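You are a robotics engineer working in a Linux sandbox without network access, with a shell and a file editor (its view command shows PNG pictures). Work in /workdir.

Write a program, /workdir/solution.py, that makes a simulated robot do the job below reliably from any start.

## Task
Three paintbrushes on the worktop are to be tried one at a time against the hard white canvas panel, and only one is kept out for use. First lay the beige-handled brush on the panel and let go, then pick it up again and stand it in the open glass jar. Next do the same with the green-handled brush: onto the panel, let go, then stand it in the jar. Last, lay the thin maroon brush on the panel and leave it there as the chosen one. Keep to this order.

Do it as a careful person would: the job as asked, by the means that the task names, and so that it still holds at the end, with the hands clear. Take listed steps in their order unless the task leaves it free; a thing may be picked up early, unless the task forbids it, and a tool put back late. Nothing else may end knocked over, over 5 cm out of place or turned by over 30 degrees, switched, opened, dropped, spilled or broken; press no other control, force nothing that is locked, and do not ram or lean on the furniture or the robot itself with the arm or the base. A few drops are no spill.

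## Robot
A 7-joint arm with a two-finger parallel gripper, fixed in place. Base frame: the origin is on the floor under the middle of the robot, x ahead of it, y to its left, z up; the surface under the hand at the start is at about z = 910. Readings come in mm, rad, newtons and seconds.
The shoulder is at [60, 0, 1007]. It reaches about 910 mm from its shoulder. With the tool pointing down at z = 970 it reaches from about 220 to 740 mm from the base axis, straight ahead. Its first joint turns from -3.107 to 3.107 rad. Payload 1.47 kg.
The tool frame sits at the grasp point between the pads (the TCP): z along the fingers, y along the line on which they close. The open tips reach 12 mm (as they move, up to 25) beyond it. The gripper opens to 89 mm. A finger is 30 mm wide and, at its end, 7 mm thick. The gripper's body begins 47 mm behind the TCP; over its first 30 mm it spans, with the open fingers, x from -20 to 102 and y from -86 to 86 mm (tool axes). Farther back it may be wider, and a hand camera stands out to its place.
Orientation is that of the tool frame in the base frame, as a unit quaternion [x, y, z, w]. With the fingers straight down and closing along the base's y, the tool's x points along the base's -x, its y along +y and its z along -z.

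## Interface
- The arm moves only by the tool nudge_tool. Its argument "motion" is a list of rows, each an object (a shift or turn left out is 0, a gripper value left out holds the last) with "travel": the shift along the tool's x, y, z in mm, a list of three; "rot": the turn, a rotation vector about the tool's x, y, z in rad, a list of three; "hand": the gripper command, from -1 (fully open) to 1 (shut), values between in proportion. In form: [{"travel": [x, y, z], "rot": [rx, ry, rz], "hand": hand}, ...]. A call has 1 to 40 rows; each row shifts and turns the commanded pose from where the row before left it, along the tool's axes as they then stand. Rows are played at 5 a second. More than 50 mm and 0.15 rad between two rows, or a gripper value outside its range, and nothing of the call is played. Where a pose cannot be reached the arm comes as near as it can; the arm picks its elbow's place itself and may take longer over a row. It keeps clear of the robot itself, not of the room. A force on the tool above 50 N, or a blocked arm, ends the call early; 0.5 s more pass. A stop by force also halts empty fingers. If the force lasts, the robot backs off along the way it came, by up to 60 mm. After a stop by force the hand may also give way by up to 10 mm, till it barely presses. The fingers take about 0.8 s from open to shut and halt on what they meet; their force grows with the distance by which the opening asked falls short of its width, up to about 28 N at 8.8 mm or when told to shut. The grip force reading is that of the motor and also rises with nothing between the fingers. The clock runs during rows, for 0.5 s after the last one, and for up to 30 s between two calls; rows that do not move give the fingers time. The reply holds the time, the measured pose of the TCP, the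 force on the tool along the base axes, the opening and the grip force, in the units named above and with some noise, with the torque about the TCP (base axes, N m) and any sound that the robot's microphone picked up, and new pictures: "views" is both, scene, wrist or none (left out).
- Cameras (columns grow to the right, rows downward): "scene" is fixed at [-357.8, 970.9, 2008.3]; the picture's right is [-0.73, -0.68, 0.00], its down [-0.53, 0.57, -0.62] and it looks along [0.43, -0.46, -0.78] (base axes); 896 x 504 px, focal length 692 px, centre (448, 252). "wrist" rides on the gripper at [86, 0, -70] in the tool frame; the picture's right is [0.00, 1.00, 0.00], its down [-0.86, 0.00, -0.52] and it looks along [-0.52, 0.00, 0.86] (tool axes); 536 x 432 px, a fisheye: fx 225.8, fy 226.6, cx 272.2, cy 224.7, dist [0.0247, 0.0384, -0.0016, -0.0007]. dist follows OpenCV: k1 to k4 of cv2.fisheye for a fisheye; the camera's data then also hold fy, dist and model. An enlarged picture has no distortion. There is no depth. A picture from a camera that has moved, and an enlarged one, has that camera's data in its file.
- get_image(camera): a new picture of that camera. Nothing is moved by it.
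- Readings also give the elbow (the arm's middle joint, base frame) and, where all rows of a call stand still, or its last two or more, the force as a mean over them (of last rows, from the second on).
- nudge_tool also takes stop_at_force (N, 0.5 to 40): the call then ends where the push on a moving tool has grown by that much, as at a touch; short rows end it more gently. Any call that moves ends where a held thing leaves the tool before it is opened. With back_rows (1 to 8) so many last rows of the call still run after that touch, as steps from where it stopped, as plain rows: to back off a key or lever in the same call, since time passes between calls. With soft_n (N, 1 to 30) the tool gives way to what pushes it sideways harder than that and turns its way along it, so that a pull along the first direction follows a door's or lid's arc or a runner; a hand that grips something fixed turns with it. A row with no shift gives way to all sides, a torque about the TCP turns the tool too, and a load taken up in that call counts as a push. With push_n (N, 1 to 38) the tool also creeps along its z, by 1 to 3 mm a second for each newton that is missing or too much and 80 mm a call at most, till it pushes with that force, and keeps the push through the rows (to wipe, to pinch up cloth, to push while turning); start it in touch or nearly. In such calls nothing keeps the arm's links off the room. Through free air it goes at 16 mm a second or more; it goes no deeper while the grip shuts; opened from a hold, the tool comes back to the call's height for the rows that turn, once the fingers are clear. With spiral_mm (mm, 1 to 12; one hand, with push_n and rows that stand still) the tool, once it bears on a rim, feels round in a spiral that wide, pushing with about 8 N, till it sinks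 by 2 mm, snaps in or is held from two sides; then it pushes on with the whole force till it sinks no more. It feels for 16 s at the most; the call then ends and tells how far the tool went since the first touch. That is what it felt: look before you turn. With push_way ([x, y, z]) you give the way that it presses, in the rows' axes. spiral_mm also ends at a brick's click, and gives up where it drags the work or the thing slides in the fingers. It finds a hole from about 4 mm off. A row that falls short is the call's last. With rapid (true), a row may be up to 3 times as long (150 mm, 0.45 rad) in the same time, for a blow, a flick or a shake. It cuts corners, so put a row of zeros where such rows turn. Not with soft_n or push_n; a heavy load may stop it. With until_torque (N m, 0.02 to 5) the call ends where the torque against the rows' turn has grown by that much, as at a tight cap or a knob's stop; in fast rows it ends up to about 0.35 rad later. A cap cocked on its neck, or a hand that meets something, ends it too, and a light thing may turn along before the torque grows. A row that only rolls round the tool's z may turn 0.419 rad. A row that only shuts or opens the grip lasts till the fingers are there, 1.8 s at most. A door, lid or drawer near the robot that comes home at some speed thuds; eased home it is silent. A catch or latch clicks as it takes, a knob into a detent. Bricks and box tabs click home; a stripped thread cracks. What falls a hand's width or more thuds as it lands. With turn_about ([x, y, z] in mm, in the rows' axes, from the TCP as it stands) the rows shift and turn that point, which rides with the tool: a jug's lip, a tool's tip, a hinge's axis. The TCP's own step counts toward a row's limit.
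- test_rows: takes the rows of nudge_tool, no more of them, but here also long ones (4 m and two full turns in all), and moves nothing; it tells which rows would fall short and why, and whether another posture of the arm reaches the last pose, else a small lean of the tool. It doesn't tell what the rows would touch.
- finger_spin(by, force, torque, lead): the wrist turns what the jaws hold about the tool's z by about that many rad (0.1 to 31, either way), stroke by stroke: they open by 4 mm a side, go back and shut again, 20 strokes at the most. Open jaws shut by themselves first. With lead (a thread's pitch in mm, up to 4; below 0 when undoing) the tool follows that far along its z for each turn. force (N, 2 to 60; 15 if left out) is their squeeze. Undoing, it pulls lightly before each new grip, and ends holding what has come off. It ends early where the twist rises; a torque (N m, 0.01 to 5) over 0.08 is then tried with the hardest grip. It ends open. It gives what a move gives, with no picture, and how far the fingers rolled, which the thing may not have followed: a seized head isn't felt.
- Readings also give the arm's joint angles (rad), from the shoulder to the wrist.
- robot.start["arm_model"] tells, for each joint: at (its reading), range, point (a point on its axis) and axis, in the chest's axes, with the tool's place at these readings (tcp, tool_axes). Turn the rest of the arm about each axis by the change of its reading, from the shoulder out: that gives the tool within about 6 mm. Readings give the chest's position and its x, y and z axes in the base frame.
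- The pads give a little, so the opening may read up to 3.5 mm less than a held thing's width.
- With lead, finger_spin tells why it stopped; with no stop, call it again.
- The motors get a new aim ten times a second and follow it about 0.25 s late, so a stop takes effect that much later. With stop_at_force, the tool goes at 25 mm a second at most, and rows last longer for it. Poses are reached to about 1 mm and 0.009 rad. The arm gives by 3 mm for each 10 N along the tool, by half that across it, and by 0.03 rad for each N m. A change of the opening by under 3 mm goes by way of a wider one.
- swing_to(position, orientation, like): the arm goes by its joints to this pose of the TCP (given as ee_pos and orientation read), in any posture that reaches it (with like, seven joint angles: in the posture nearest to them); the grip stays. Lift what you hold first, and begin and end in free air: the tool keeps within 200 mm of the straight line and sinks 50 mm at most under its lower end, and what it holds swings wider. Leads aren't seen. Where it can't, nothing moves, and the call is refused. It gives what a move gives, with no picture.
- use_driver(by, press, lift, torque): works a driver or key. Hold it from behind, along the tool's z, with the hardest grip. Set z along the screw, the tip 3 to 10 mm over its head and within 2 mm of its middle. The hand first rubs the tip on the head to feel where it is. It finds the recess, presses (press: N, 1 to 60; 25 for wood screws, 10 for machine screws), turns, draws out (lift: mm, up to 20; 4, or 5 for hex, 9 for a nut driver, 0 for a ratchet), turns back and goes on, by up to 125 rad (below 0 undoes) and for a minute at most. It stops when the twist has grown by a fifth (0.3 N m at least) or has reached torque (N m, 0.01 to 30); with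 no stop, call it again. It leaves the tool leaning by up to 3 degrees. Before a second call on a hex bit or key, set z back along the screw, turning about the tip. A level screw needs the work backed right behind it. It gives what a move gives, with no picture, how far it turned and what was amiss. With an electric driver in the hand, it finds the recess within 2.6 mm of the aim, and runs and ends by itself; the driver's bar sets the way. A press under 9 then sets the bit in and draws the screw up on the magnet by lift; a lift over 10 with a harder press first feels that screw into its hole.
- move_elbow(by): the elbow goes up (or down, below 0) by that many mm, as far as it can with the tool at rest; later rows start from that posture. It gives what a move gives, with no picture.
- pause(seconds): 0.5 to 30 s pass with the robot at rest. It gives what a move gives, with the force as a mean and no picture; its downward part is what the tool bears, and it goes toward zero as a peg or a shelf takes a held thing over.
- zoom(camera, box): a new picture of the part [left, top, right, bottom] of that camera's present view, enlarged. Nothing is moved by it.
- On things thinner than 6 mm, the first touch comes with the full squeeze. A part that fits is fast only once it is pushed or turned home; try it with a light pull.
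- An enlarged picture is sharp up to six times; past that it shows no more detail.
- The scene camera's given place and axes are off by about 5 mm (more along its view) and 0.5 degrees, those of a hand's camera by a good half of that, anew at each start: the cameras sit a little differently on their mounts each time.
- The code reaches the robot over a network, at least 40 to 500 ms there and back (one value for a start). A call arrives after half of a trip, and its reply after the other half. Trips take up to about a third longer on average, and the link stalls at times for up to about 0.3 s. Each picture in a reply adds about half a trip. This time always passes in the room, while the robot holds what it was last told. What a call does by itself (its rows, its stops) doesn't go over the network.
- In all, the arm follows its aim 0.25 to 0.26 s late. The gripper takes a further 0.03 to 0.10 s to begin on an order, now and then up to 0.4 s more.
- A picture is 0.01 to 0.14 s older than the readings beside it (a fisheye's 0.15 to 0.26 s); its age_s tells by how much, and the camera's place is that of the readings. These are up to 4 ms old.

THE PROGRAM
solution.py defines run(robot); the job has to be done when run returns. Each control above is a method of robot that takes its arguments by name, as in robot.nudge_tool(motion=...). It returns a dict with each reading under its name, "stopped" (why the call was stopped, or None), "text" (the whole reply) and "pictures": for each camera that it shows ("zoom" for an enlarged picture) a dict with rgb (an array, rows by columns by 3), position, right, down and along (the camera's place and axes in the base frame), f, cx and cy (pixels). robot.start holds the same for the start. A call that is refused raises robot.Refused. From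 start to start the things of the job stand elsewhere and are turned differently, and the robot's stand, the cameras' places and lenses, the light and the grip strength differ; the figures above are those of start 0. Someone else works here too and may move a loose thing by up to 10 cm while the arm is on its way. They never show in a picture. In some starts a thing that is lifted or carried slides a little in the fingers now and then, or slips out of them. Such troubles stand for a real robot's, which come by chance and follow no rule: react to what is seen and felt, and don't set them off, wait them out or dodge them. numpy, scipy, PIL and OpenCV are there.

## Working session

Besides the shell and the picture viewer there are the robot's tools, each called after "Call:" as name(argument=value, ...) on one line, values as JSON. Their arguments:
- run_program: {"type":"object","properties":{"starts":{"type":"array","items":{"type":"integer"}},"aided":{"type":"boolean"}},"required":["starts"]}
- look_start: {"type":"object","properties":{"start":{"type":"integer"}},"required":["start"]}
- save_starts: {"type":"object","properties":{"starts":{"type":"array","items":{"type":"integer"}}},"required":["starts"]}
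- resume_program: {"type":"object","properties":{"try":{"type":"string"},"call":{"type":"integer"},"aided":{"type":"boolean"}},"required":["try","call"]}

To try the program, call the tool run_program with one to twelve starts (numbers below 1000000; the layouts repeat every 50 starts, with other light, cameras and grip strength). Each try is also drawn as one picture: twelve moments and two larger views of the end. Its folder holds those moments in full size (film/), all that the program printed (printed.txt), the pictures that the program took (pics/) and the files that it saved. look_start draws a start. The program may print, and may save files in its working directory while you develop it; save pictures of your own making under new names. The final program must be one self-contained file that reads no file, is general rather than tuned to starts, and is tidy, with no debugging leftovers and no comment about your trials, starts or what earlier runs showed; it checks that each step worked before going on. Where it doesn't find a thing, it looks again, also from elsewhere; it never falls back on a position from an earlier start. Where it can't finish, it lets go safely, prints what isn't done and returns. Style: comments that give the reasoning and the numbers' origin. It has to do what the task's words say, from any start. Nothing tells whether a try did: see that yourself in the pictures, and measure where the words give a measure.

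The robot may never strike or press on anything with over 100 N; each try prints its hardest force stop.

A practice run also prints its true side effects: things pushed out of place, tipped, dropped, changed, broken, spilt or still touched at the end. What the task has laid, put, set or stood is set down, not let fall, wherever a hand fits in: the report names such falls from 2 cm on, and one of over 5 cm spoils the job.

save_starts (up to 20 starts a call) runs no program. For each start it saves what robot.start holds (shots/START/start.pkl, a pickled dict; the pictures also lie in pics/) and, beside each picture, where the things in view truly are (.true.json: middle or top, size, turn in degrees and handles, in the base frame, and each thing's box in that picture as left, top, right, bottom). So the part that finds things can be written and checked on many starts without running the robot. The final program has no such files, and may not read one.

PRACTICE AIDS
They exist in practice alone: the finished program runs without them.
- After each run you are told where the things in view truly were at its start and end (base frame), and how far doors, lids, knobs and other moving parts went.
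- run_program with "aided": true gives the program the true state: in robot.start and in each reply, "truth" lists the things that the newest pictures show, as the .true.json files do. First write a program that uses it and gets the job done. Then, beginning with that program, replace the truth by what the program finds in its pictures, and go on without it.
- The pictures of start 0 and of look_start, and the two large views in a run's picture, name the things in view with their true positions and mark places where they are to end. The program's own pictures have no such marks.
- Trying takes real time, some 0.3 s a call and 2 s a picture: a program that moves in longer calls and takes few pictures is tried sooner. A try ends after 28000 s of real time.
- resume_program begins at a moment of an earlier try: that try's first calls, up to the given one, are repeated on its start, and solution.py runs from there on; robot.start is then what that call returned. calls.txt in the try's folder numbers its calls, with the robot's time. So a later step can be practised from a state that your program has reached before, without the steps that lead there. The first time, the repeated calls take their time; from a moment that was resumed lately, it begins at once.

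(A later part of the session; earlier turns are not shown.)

View /workdir/dev/m.png

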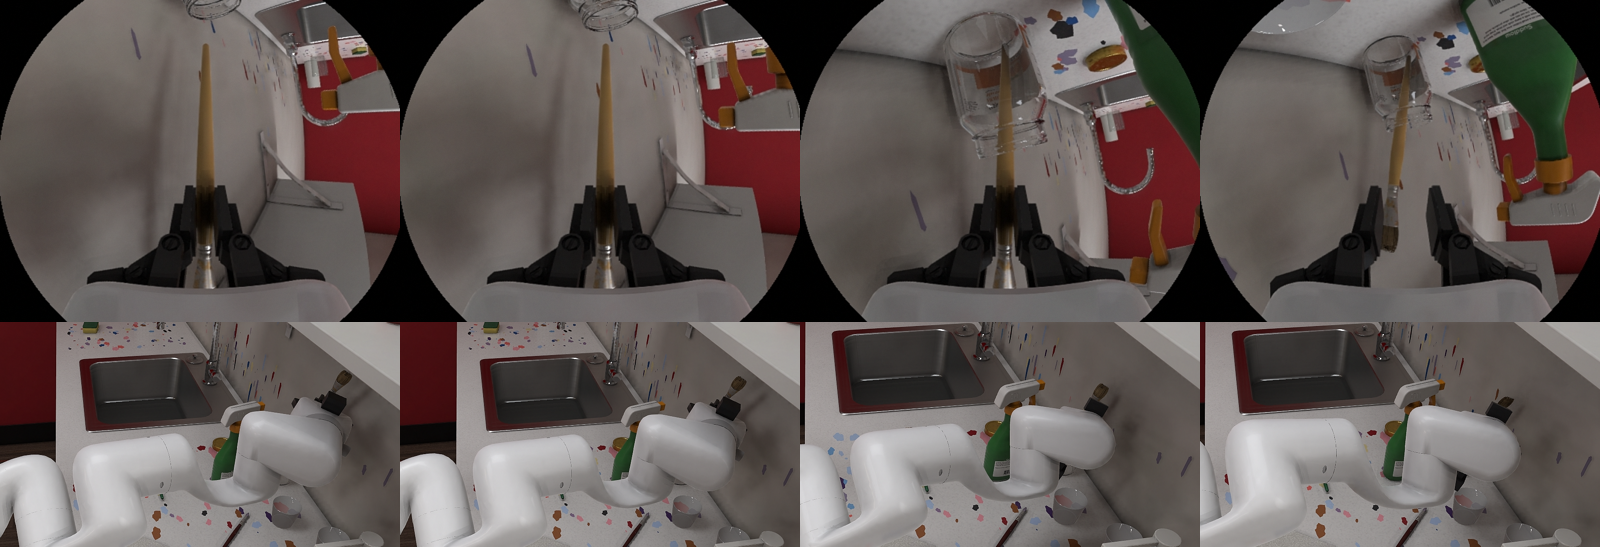

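```bash
cd /workdir; md5sum solution.py; wc solution.py; ls; ls dev dev/parts; cat dev/build.sh
```

```text
1b8afcfc769445e6520a398754d6d124  solution.py
 1670 10249 81212 solution.py
__pycache__
dev
pics
runs
shots
solution.py
start0
dev:
a.txt
b.txt
bench.sh
build.sh
built.py
collect.py
debug.py
ends_018.png
faults.py
geo.py
heldlist.pkl
heldset.py
kin.py
lays.py
lib.py
looks.py
m.png
m1.png
m2.png
mont.py
o1.txt
o2.txt
old_5_job.py
parts
parts_v1
parts_v2
parts_v3
parts_v4
parts_v5
prep.py
s1.png
s2.png
s3.png
sheet.py
t1.py
t10.py
t11.py
t12.py
t13.py
t14.py
t15.py
t16.py
t17.py
t18.py
t19.py
t2.py
t20.py
t21.py
t22.py
t23.py
t24.py
t25.py
t26.py
t27.py
t28.py
t29.py
t3.py
t30.py
t31.py
t32.py
t33.py
t34.py
t35.py
t36.py
t37.py
t38.py
t39.py
t4.py
t40.py
t41.py
t42.py
t5.py
t50.py
t51.py
t52.py
t53.py
t54.py
t55.py
t6.py
t7.py
t8.py
t9.py

dev/parts:
1_base.py
2_find.py
3_plan.py
4_hand.py
5_job.py
#!/bin/sh
cd /workdir/dev
if [ "$1" = final ]; then cat parts/*.py > ../solution.py
elif [ "$1" = faults ]; then (cat parts/*.py debug.py; echo "KINDS, SEED = '$2', ${3:-0}"; cat faults.py) > ../solution.py
else cat parts/*.py debug.py > ../solution.py; fi
python -m py_compile ../solution.py && wc -l ../solution.py
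```

```bash
cd /workdir; cat dev/parts/1_base.py dev/parts/2_find.py | head -c 29000
```

```text
"""Try three paintbrushes on a canvas panel: stand two in a jar, leave the third.

The hand first surveys the worktop and calibrates both cameras on its paint
splashes. Every later step is planned against a model of what was seen, looked
at again just before contact, ended by touch, and checked in new pictures.

Lengths are in mm and angles in rad, in the base frame unless noted otherwise.
"""

import contextlib
import copy
import itertools
from collections import namedtuple

import cv2
import numpy as np
from scipy.optimize import least_squares
from scipy.spatial.transform import Rotation

# ----------------------------------------------------------------------------
# Dimensions. The worktop's height and the gripper's figures are from the task's
# description; the sizes of things and furniture are measured in pictures.
# ----------------------------------------------------------------------------

TOP = 910.0                  # height of the worktop
WALL = 620.0                 # from the worktop's front edge to the wall
SHELF = 375.0                # from that edge to the front of the shelf above
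SHELF_Z = 1380.0             # height of the shelf's underside
PANEL = (178.0, 127.0, 4.0)  # length, width, thickness
JAR_RADIUS = 36.0            # of its body, outside
JAR_MOUTH = 24.5             # radius of its neck, inside
JAR_RIM, JAR_FLOOR = TOP + 103.0, TOP + 4.0
FULL_OPENING = 89.0
UP = np.array([0.0, 0.0, 1.0])


class Setback(Exception):
    """A step did not work out; the job looks around and tries it again."""


class Lost(Setback):
    """A thing is nowhere to be seen, from any side."""


# ----------------------------------------------------------------------------
# Geometry. All of it works on single vectors and on stacks of them alike.
# ----------------------------------------------------------------------------

def norm(v):
    return np.linalg.norm(v, axis=-1)


def unit(v):
    return v / np.maximum(norm(v), 1e-9)[..., None]


def heading(angle):
    """Level unit vector at this angle from the base's x."""
    return np.stack([np.cos(angle), np.sin(angle), np.zeros_like(angle)], -1)


def bearing(v):
    return np.arctan2(v[..., 1], v[..., 0])


def at_height(p, z):
    return np.asarray(p, float) * [1, 1, 0] + np.multiply.outer(z, UP)


def apply(R, v):
    return np.einsum("...ij,...j->...i", R, v)


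def turn_between(R0, R1):
    """Rotation vector, in base axes, that takes R0 to R1."""
    return Rotation.from_matrix(R1 @ np.swapaxes(R0, -1, -2)).as_rotvec()


def ramp(x, low, high):
    return np.clip((x - low) / (high - low), 0, 1)


def combinations(*options):
    """Every combination of the options, as one array for each of them."""
    return [column.ravel() for column in np.meshgrid(*options, indexing="ij")]


# ----------------------------------------------------------------------------
# The arm
# ----------------------------------------------------------------------------

def tip_reach(opening):
    """How far the fingertips stand beyond the TCP.

    The fingers swing on 55 mm links; this gives the stated 12 mm when open and
    25 mm when nearly shut.
    """
    return np.sqrt(55.0 ** 2 - (opening / 2 - 9.0) ** 2) - 30.0


def hand_balls(opening):
    """The hand as balls (x, y, z, radius) in the tool frame, the pads first."""
    half, tip = opening / 2, tip_reach(opening)
    pads = [(x, side * (half + 5.5), tip - back, 5.5)
            for side in (1, -1) for x in (-9, 0, 9) for back in (6, 15, 24)]
    links = [(x, side * y, z, r) for side in (1, -1) for x, y, z, r in (
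        (-6, half + 11, tip - 38, 11), (6, half + 11, tip - 38, 11),
        (0, half + 19, tip - 58, 18), (0, 0.65 * half + 41, 0.6 * tip - 76, 18),
        (0, 29, -68, 24), (0, 20, -97, 35), (0, 15, -126, 39), (0, 44, -160, 14))]
    body = [(0, 0, -68, 24), (0, 0, -160, 44), (-45, 0, -95, 29)]
    camera = [(91, 0, -78, 20), (68, 0, -92, 12), (48, 0, -108, 12)]
    return np.array(pads + links + body + camera, float)


PAD_BALLS = 18                         # how many of the balls are the pads
PAD = np.array([0.0, 0.0, 18.0])       # where the pads hold what they took off a surface
CAMERA = np.array([86.0, 0.0, -70.0])  # the hand's camera, in the tool frame


def place_balls(balls, p, R):
    """Balls given in the tool frame, for tool poses p, R."""
    centres = p[..., None, :] + balls[..., :3] @ np.swapaxes(R, -1, -2)
    radii = np.broadcast_to(balls[..., 3:], centres.shape[:-1] + (1,))
    return np.concatenate([centres, radii], -1)


class Arm:
    """Kinematics from robot.start["arm_model"], for stacks of postures."""

    def __init__(self, start):
        model, chest = start["arm_model"], np.array(start["chest position"])
        self.rest = np.array(model["at"])
        self.low, self.high = np.array(model["range"]).T
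        self.axes = unit(np.array(model["axis"], float))
        self.points = np.array(model["point"]) + chest
        self.tcp = np.array(model["tcp"]) + chest
        self.tool = np.array(model["tool_axes"]).T
        self.shoulder = self.points[1]

    def forward(self, q):
        """TCP, tool axes, and each joint's point and axis."""
        R = np.broadcast_to(np.eye(3), (len(q), 3, 3))
        shift, points, axes = np.zeros((len(q), 3)), [], []
        for point, axis, angle in zip(self.points, self.axes, (q - self.rest).T):
            points.append(R @ point + shift)
            axes.append(R @ axis)
            K, angle = np.cross(np.eye(3), axis), angle[:, None, None]
            R = R @ (np.eye(3) + np.sin(angle) * K + (1 - np.cos(angle)) * (K @ K))
            shift = points[-1] - R @ point
        return R @ self.tcp + shift, R @ self.tool, np.stack(points, 1), np.stack(axes, 1)

    def solve(self, p, R, q, rounds):
        """Postures for the poses by least joint motion, as nudge_tool finds them.

        With R = None the tool may turn as it likes.
        """
        lever = 300.0    # weighs mm against rad: about the length of a link
        for _ in range(rounds):
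            tcp, tool, points, axes = self.forward(q)
            error = np.hstack([(p - tcp) / lever, turn_between(tool, tool if R is None else R)])
            J = np.concatenate([np.cross(axes, tcp[:, None] - points) / lever, axes], -1)
            if R is None:
                J[..., 3:] *= 0.1
            gram = np.swapaxes(J, 1, 2) @ J + 1e-3 * np.eye(6)
            step = (J @ np.linalg.solve(gram, error[..., None]))[..., 0]
            q = q + step / np.maximum(1, np.abs(step).max(1, keepdims=True) / 0.5)
        return q, norm(error) < 0.005

    def postures(self, p, R):
        """Several postures for each pose: the index of the pose, and the joints."""
        index, swivel, wrist = combinations(range(len(p)), (-0.8, 0.0, 0.8), (0.9, -0.7))
        q = np.tile([0, 0.2, 0, 1.5, 0, 0, 0.0], (len(index), 1))
        q[:, 0] = bearing(p[index] - 200 * R[index, :, 2] - self.shoulder) + swivel
        q[:, 2], q[:, 5] = -swivel, wrist
        # Start the last joint at the roll that suits the pose best.
        spin = np.swapaxes(self.forward(q)[1], 1, 2) @ R[index]
        q[:, 6] = np.arctan2(spin[:, 1, 0] - spin[:, 0, 1], spin[:, 0, 0] + spin[:, 1, 1])
        q, found = self.solve(p[index], R[index], q, 22)
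        middle = (self.low + self.high) / 2
        q = (q - middle + np.pi) % (2 * np.pi) + middle - np.pi
        found &= self.slack(q) > 0
        return index[found], q[found]

    def slack(self, q):
        """How far the joints are from their stops, and the elbow from stretched or folded."""
        # The links have a crank, so the arm is stretched at an elbow angle of 0.42.
        stops = np.minimum(q - self.low, self.high - q).min(-1) - 0.12
        return np.minimum(stops, np.minimum(q[..., 3] - 0.55, 2.75 - q[..., 3]))

    def balls(self, q):
        """The links as balls, sized from pictures of the arm."""
        _, _, P, A = self.forward(q)
        wrist, forearm = P[:, 4], A[:, 4]
        crown, flange = P[:, 6] - 95 * A[:, 6], P[:, 6] - 30 * A[:, 6]
        links = [(P[:, 1], P[:, 2] - 50 * A[:, 3], 70),
                 (P[:, 3] - 70 * A[:, 3], P[:, 3] + 20 * A[:, 3], 60),
                 (wrist - 280 * forearm, wrist - 140 * forearm, 52),
                 (wrist - 110 * forearm - 35 * A[:, 5], wrist - 60 * A[:, 5], 46),
                 (wrist, crown, 49), (wrist, flange, 46), (crown, flange, 46)]
        return np.stack([np.column_stack([a + t * (b - a), np.full(len(q), radius)])
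                         for a, b, radius in links for t in (0, 0.5, 1)], 1)


# ----------------------------------------------------------------------------
# Pictures
# ----------------------------------------------------------------------------

def interpolate(image, pixels):
    """An image's values at these pixels; 0 outside it."""
    flat = pixels.astype(np.float32).reshape(-1, 2)
    # remap wants a map of under 32767 columns, so the list is folded into rows.
    folded = np.resize(flat, (len(flat) // 1024 + 1, 1024, 2))
    values = cv2.remap(np.asarray(image, np.float32), folded, None, cv2.INTER_LINEAR)
    values = values.reshape((-1,) + image.shape[2:])[:len(flat)]
    return values.reshape(pixels.shape[:-1] + image.shape[2:])


class Lens:
    """Where a camera is and how it maps points to pixels."""

    def __init__(self, data, correction):
        self.data = data
        self.fisheye = data.get("model") == "fisheye"
        self.focal = np.array([data["f"], data.get("fy", data["f"])])
        self.centre = np.array([data["cx"], data["cy"]])
        self.size = np.array(data["rgb"].shape[1::-1])
        self.correct(correction)

    def correct(self, correction):
        """Shift and turn the stated pose, along the camera's own axes."""
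        stated = np.column_stack([self.data[k] for k in ("right", "down", "along")])
        self.position = self.data["position"] + stated @ correction[:3]
        self.axes = stated @ Rotation.from_rotvec(correction[3:]).as_matrix()

    def bend(self, angle):
        """A fisheye's picture radius, in focal lengths, for an angle off its axis."""
        return angle * np.polyval([*self.data["dist"][::-1], 1], angle ** 2)

    def project(self, points):
        local = (points - self.position) @ self.axes
        flat, depth = local[..., :2], local[..., 2]
        if self.fisheye:
            angle = np.arctan2(norm(flat), depth)
            flat, valid = unit(flat) * self.bend(angle)[..., None], angle < 1.1
        else:
            flat, valid = flat / np.maximum(depth, 1)[..., None], depth > 1
        return np.where(valid[..., None], self.centre + self.focal * flat, -1e4)

    def rays(self, pixels):
        flat = (pixels - self.centre) / self.focal
        if self.fisheye:
            table = np.linspace(0, 1.5, 300)
            angle = np.interp(norm(flat), self.bend(table), table)
            flat = unit(flat) * np.tan(angle)[..., None]
        return unit(flat @ self.axes[:, :2].T + self.axes[:, 2])

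    def on_level(self, pixels, z):
        rays = self.rays(pixels)
        return self.position + rays * ((z - self.position[2]) / rays[..., 2:])


class View(Lens):
    """A picture, with the parts masked that the robot itself covers."""

    def __init__(self, camera, data, correction, robot_balls):
        super().__init__(data, correction)
        self.camera = camera
        self.matches = {}
        pixels = np.stack(np.meshgrid(*[np.arange(0.5, n, 2) for n in self.size]), -1)
        rays, centres = self.rays(pixels), robot_balls[:, :3] - self.position
        # A ball hides the rays within its cone; 2 mm are added for the model's error.
        cone = np.sqrt(np.maximum(norm(centres) ** 2 - (robot_balls[:, 3] + 2) ** 2, 1))
        free = np.array([(row @ centres.T < cone).all(-1) for row in rays])
        if self.fisheye:
            free &= rays @ self.axes[:, 2] > np.cos(1.08)    # its picture ends in a circle
        self.free = cv2.resize(free.astype(np.float32), tuple(self.size))
        # Colours are kept as log ratios to the worktop's white, the commonest bright
        # colour. That takes out each camera's exposure and cast.
        rgb = data["rgb"].astype(np.float32) + 8
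        room = rgb[::2, ::2][free] if free.any() else rgb[0]
        grey = room.min(1)
        low, high = np.percentile(grey, (65, 92))
        self.shade = np.log(rgb / np.median(room[(grey >= low) & (grey <= high)], 0))

    def match(self, colour):
        """How well each pixel fits the colour, from 0 to 1."""
        if colour not in self.matches:
            red, green, blue = np.moveaxis(self.shade, 2, 0)
            chroma = (red - (green + blue) / 2) + 0.866j * (green - blue)
            chroma = chroma * np.exp(-1j * np.radians(colour.hue))
            light = self.shade.mean(2)
            fit = (ramp(chroma.real, 0.3 * colour.strength, colour.strength)
                   * ramp(colour.spread * chroma.real + 0.08 - np.abs(chroma.imag), 0, 0.08)
                   * ramp(light - colour.darkest, 0, 0.2) * ramp(colour.lightest - light, 0, 0.3))
            self.matches = {colour: fit.astype(np.float32)}    # one at a time spares memory
        return self.matches[colour]

    def sample(self, image, points):
        return interpolate(image, self.project(points))

    def sees(self, points):
        return self.sample(self.free, points) > 0.99


class Grid:
    """A level raster of points about a centre, for pictures seen from straight above."""

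    def __init__(self, centre, along, half_sizes, step):
        self.step, self.along, self.across = step, along, np.cross(UP, along)
        a, b = np.meshgrid(*[np.arange(-h, h + step, step) for h in half_sizes])
        self.flat = (at_height(centre, 0.0) + a[..., None] * along
                     + b[..., None] * self.across)

    def points(self, z):
        return self.flat + z * UP

    def point(self, column, row, z):
        steps = np.multiply.outer(column, self.along) + np.multiply.outer(row, self.across)
        return self.flat[0, 0] + self.step * steps + z * UP

    def sample(self, image, points):
        axes = np.column_stack([self.along, self.across]) / self.step
        return interpolate(image, (points - self.flat[0, 0]) @ axes)


def find_front_edge(views):
    """The worktop's front edge: its inward normal and its distance from the base.

    It is the longest straight line with the dark floor on the robot's side and
    the white top beyond.
    """
    angles, distances = np.radians(np.arange(-180, 180)), np.arange(150, 560, 4.0)
    rise = np.zeros((len(angles), len(distances) - 4))
    for view in views:
        whiteness = np.minimum(np.exp(view.shade.min(2)), 1)
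        for a, angle in enumerate(angles):
            points = (heading(angle) * distances[:, None, None] + TOP * UP
                      + heading(angle + np.pi / 2) * np.arange(-500, 501, 20.0)[:, None])
            white, seen = view.sample(whiteness, points), view.sees(points)
            rise[a] += ((white[4:] - white[:-4]) * (seen[4:] & seen[:-4])).sum(1)
    a, d = np.unravel_index(np.argmax(rise), rise.shape)
    return heading(angles[a]), distances[d + 2]


def match_splashes(views, grid):
    """Pixels that show the same spot of the worktop, for each pair of views."""
    half, reach = 16, 24     # in grid steps; the reach covers the scene camera's error
    points = grid.points(TOP)
    maps = [cv2.GaussianBlur(v.sample(v.shade, points), (0, 0), 1) for v in views]
    box = np.ones((2 * half + 5,) * 2, np.uint8)
    whole = [cv2.erode(np.uint8(v.sees(points)), box, borderValue=0) for v in views]
    pairs = []
    for i, j in itertools.combinations(range(len(views)), 2):
        room = np.pad((whole[i] & whole[j])[half + reach:-half - reach,
                                            half + reach:-half - reach], half + reach)
        corners = cv2.goodFeaturesToTrack(maps[i].mean(2), 80, 0.02, half, mask=room,
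                                          blockSize=half)
        found = []
        for x, y in [] if corners is None else corners[:, 0].astype(int):
            patch = maps[i][y - half:y + half + 1, x - half:x + half + 1]
            area = maps[j][y - half - reach:y + half + reach + 1,
                           x - half - reach:x + half + reach + 1]
            fit = cv2.matchTemplate(area, patch, cv2.TM_CCOEFF_NORMED)
            _, best, _, (u, v) = cv2.minMaxLoc(fit[1:-1, 1:-1])
            if best > 0.92:
                # A parabola through the peak and its neighbours refines the match.
                du, dv = [(c - a) / (2 * (2 * b - a - c) + 1e-9)
                          for a, b, c in (fit[v + 1, u:u + 3], fit[v:v + 3, u + 1])]
                found.append((x, y, x + u + 1 + du - reach, y + v + 1 + dv - reach))
        if found:
            x0, y0, x1, y1 = np.array(found).T
            pairs.append((views[i], views[i].project(grid.point(x0, y0, TOP)),
                          views[j], views[j].project(grid.point(x1, y1, TOP))))
    return pairs


def calibrate(views, grid):
    """Corrections to both cameras' poses that make all views agree on the worktop."""
    # The stated errors: 5 mm and 0.5 degrees (more along the view), the hand's half that.
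    spread = np.array([3, 3, 3, .005, .005, .005, 5, 5, 10, .009, .009, .009])
    pairs = match_splashes(views, grid)

    def corrections(x):
        return {"wrist": (x * spread)[:6], "scene": (x * spread)[6:]}

    def misfit(x):
        for view in views:
            view.correct(corrections(x)[view.camera])
        gaps = [(a.on_level(pa, TOP) - b.on_level(pb, TOP))[:, :2].ravel()
                for a, pa, b, pb in pairs]
        return np.concatenate(gaps + [0.5 * x])

    # The wide first pass finds the basin; the second drops matches on raised things.
    x = np.zeros(12)
    for scale in (4.0, 0.6):
        x = least_squares(misfit, x, loss="cauchy", f_scale=scale).x
    misfit(x)
    return corrections(x)


# ----------------------------------------------------------------------------
# Finding things. Each finder scores a shape against all given views at once, so
# glare or a hidden part in one view does no harm.
# ----------------------------------------------------------------------------

# Hue in degrees, its tolerance as a slope, the chroma that counts in full, and
# the limits of lightness; all in the log ratios of View.shade.
Colour = namedtuple("Colour", "hue spread strength darkest lightest")
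BEIGE = Colour(42, 0.12, 0.42, -1.1, 0.3)
GREEN = Colour(143, 0.35, 0.30, -2.6, 0.0)
MAROON = Colour(0, 0.35, 0.10, -2.6, -0.25)
ORANGE = Colour(35, 0.15, 0.90, -1.9, 0.1)

# Outline: the radius at distances from the brush's middle, from tail to bristles.
# The coloured handle ends at the ferrule.
Brush = namedtuple("Brush", "name colour stations radii ferrule")
FLAT = (-120, -50, 0, 20, 53, 65, 93, 120), (3.0, 5.2, 6.5, 6.8, 5.2, 5.2, 9.5, 11.0), 53
THIN = (-100, -50, 0, 20, 54, 86, 100), (2.0, 3.1, 4.1, 4.3, 3.4, 2.6, 2.6), 54
BEIGE_BRUSH = Brush("beige brush", BEIGE, *FLAT)
GREEN_BRUSH = Brush("green brush", GREEN, *FLAT)
MAROON_BRUSH = Brush("maroon brush", MAROON, *THIN)
BRUSHES = BEIGE_BRUSH, GREEN_BRUSH, MAROON_BRUSH    # in the task's order

# A brush's middle and its axis toward the bristles, or the panel's middle and
# its long side.
Pose = namedtuple("Pose", "centre axis")

RANDOM = np.random.default_rng(0)
# Added to a score where the thing was last seen, as it is mostly still there. It
# is half of the least score that counts as a sighting, so it can't make one alone.
STAY = 0.08


def radius_at(brush, s):
    return np.interp(s, brush.stations, brush.radii)


def along(pose, s):
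    """Points at these distances along the axis."""
    return pose.centre[..., None, :] + np.asarray(s)[:, None] * pose.axis[..., None, :]


def shift_between(brush, a, b):
    """How far the ends of a brush are apart in two poses."""
    ends = [brush.stations[0], brush.stations[-1]]
    return norm(along(a, ends) - along(b, ends)).max(-1)


def stands(pose):
    return pose.axis[2] > 0.5


def station(grasp):
    """Where on a brush the pads are, for its pose in the tool frame."""
    return ((PAD - grasp.centre) * grasp.axis).sum(-1)


def climb(score, guesses, steps):
    """The best parameters near the guesses, by a random search that narrows."""
    for scale in (1.0, 1.0, 0.6, 0.35, 0.2, 0.1):
        best = guesses[np.argsort(-score(guesses))[:6]]
        noise = RANDOM.normal(size=(30,) + best.shape) * np.multiply(steps, scale)
        guesses = np.vstack([best, *(best + noise)])
    return guesses[np.argmax(score(guesses))]


def peaks(score, count, radius):
    """The highest (column, row, value) of a map, at least radius cells apart."""
    score, found = score.astype(np.float32), []
    for _ in range(count):
        _, value, _, place = cv2.minMaxLoc(score)
        found.append((*place, value))
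        cv2.circle(score, place, int(radius), -1.0, -1)
    return found


def blend(views, points, read):
    """Mean of read(view) over the views that see each point."""
    total, count = 0, 0
    for view in views:
        seen = view.sees(points)
        total, count = total + seen * read(view), count + seen
    # The added half view keeps what only one view shows from counting in full.
    return total / (count + 0.5)


def colour_at(views, colour, points):
    return blend(views, points, lambda view: view.sample(view.match(colour), points))


def brush_evidence(brush, views, pose, drift=None, tcp=None):
    """A score for placing a brush at the poses, and the share of its handle that fits.

    The handle has to have its colour, with none of it on either side. The head
    has to stand out from its sides, which tells it from the tail. The steps at
    the tail, the ferrule and the bristles' tip fix the place along the axis.
    Drift tells how far to one side each camera shows it; tcp is for a held brush.
    """
    tail, tip = brush.stations[0], brush.stations[-1]
    inward = np.array([5, 1.5, -1.5, -5])
    parts = [np.linspace(tail + 4, brush.ferrule - 4, 24), tail + inward, brush.ferrule - inward,
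             np.linspace(brush.ferrule + 12, tip - 8, 6), tip - 1 - inward]
    s, cuts = np.concatenate(parts), np.cumsum([len(part) for part in parts])
    radius, axis = radius_at(brush, s)[:, None], along(pose, s)
    # Three points across the brush and one on each side of it. The ferrule's edge
    # is a ring, so there they are raised onto the surface that faces the camera.
    offsets = np.hstack([radius * [-0.6, 0, 0.6], (radius + 2.5) * [-1, 1]])
    at_ferrule = np.abs(s - brush.ferrule) < 6
    lifts = radius * [0.8, 1, 0.8, 0, 0] * at_ferrule[:, None]
    direction = pose.axis[..., None, :]
    score = shown = visible = 0
    for view in views:
        side = unit(np.cross(direction, axis - view.position))
        aside = offsets if drift is None else offsets + drift[view.camera][..., None, None]
        points = (axis[..., None, :] + aside[..., None] * side[..., None, :]
                  + lifts[..., None] * np.cross(direction, side)[..., None, :])
        pixels = view.project(points)
        colour = interpolate(view.match(brush.colour), pixels)
        shade = interpolate(view.shade, pixels)
        handle = colour[..., :3].mean(-1) - colour[..., 3:].max(-1)
        if tcp is not None:
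            # In the fingers' shadow the handle is nearly black; only the ferrule stays grey.
            grey = ramp(shade.mean(-1), -1.6, -1.2) * ramp(np.ptp(shade, axis=-1), 0.6, 0.35)
            # Both sides of the ferrule go by one rule, or the change of rule would be a step.
            shaded = norm(along(pose, np.where(at_ferrule, brush.ferrule, s)) - tcp) < 40
            handle = np.where(shaded, 1 - grey[..., :3].mean(-1), handle)
        contrast = norm(shade[..., :3, None, :] - shade[..., None, 3:, :]).min(-1).mean(-1)
        fit = np.where(np.arange(len(s)) < cuts[2], handle, ramp(contrast, 0.15, 0.6))
        fits, seen = np.split(fit, cuts[:-1], -1), np.split(view.sees(axis), cuts[:-1], -1)
        # Means rather than sums, or a pose would gain by sliding into view. Seen
        # end-on, any patch of the colour would fit, and the steps are blurred.
        broadside = norm(np.cross(pose.axis, unit(pose.centre - view.position)))
        for k, weight in ((0, 1.0), (3, 0.25)):
            mean = (fits[k] * seen[k]).sum(-1) / (seen[k].sum(-1) + 1)
            score = score + weight * mean * ramp(broadside, 0.1, 0.3)
        for k, weight in ((1, 0.35), (2, 0.35), (4, 0.2)):
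            step = fits[k] @ [0.5, 0.5, -0.5, -0.5] - 0.25
            score = score + weight * step * seen[k].all(-1) * ramp(broadside, 0.3, 0.6)
        shown, visible = shown + (fits[0] * seen[0]).sum(-1), visible + seen[0].sum(-1)
    return score, shown / (visible + 4)


def over_panel(panel, point):
    offset = point - panel.centre
    return ((np.abs(offset @ panel.axis) < PANEL[0] / 2)
            & (np.abs(offset @ np.cross(UP, panel.axis)) < PANEL[1] / 2))


def find_lying_brush(brush, views, grid, panel, last=None):
    """A brush that lies on the worktop or on the panel."""
    rest = TOP + radius_at(brush, 20)
    colour = colour_at(views, brush.colour, grid.points(rest + PANEL[2] / 2))
    # A bar as long as the handle, less its flanks, is tried in every direction.
    angles, bar = np.radians(np.arange(0, 180, 4)), Grid(0 * UP, grid.along, (80, 80), grid.step)
    fit, turn = np.full(colour.shape, -1.0), np.zeros(colour.shape)
    for angle in angles:
        length, width = (np.abs(bar.flat @ heading(way)) for way in (angle, angle + np.pi / 2))
        core, flank = (length < 75) & (width < 4), (length < 75) & (width > 9) & (width < 15)
        new = cv2.filter2D(colour, -1, core / core.sum() - flank / flank.sum())
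        fit, turn = np.maximum(fit, new), np.where(new > fit, angle, turn)
    lines = [(*grid.point(column, row, 0.0)[:2], turn[row, column], 0)
             for column, row, _ in peaks(fit, 4, 40 / grid.step)]
    if last is not None:
        lines += [(*last.centre[:2], bearing(last.axis), drift) for drift in (-5, -2.5, 0, 2.5, 5)]

    def pose_of(x):
        spot = at_height(x[..., :3], TOP)
        return Pose(at_height(spot, rest + PANEL[2] * over_panel(panel, spot)), heading(x[..., 2]))

    # The cameras may still be a thin handle's width apart; it lies midway between them.
    def evidence(x):
        return brush_evidence(brush, views, pose_of(x), {"wrist": x[..., 3], "scene": -x[..., 3]})

    # With its ends hidden, a handle fits either way round; it is mostly as it was.
    def score(x):
        moved = 0 if last is None else np.minimum(shift_between(brush, last, pose_of(x)) / 30, 1)
        return evidence(x)[0] - 0.3 * moved - 0.03 * np.abs(x[..., 3])

    # The passes settle the line, each camera's share of it, then the place and way round.
    lengthwise = combinations(range(-90, 91, 3), 0, 0, (0, np.pi))
    sideways = combinations(0, range(-7, 8), range(-7, 8), 0)
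    for ahead, aside, apart, flip in (lengthwise, sideways, lengthwise):
        guesses = []
        for x, y, angle, drift in lines:
            spot = x + 1j * y + (ahead + 1j * aside) * np.exp(1j * angle)
            guesses += zip(spot.real, spot.imag, angle + flip, (drift + apart) * np.cos(flip))
        best = climb(score, np.array(guesses), (2, 2, 0.025, 1.5))
        lines = [best]
    return pose_of(best), evidence(best)[1]


def find_held_brush(brush, views, grasp, p, R):
    """How a brush sits in the fingers now, in the tool frame.

    Between the flat pads it can slide, shift and pivot in the tool's x-z plane,
    and its round belly lets it skew a little out of that plane.
    """
    grip = grasp.centre + station(grasp) * grasp.axis
    normal = np.cross([0, 1, 0], grasp.axis)

    def in_hand(x):
        slide, shift, pivot, skew = np.moveaxis(x[..., :4, None], -2, 0)
        axis = unit(np.cos(pivot) * grasp.axis + np.sin(pivot) * normal + skew * [0, 1, 0])
        reach = slide - station(grasp)
        return Pose(grip + shift * normal + reach * axis, axis)

    def evidence(x):
        held = in_hand(x)
        pose = Pose(p + held.centre @ R.T, held.axis @ R.T)
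        return brush_evidence(brush, views, pose, {"wrist": x[..., 4], "scene": x[..., 5]}, p)

    # The hand's camera lies in that plane and hardly sees a pivot, and the scene
    # camera is up to 3 mm off this far above the worktop. So where the pictures
    # leave it open, a pull keeps the grasp as it was. It takes a knock to pivot a
    # brush, but then any angle is as likely, so that part of the pull is capped.
    def score(x):
        return (evidence(x)[0] - 0.05 * norm(x / (6, 2, np.inf, 0.04, 3, 3))
                - np.minimum(2.5 * np.abs(x[..., 2]), 0.4))

    # The grasp as it was is refined first, then weighed against slides and pivots.
    best, three = np.zeros(6), np.array([-1, 0, 1])
    for changes in (combinations(4 * three, 0, 0, 0.015 * three, 1
```

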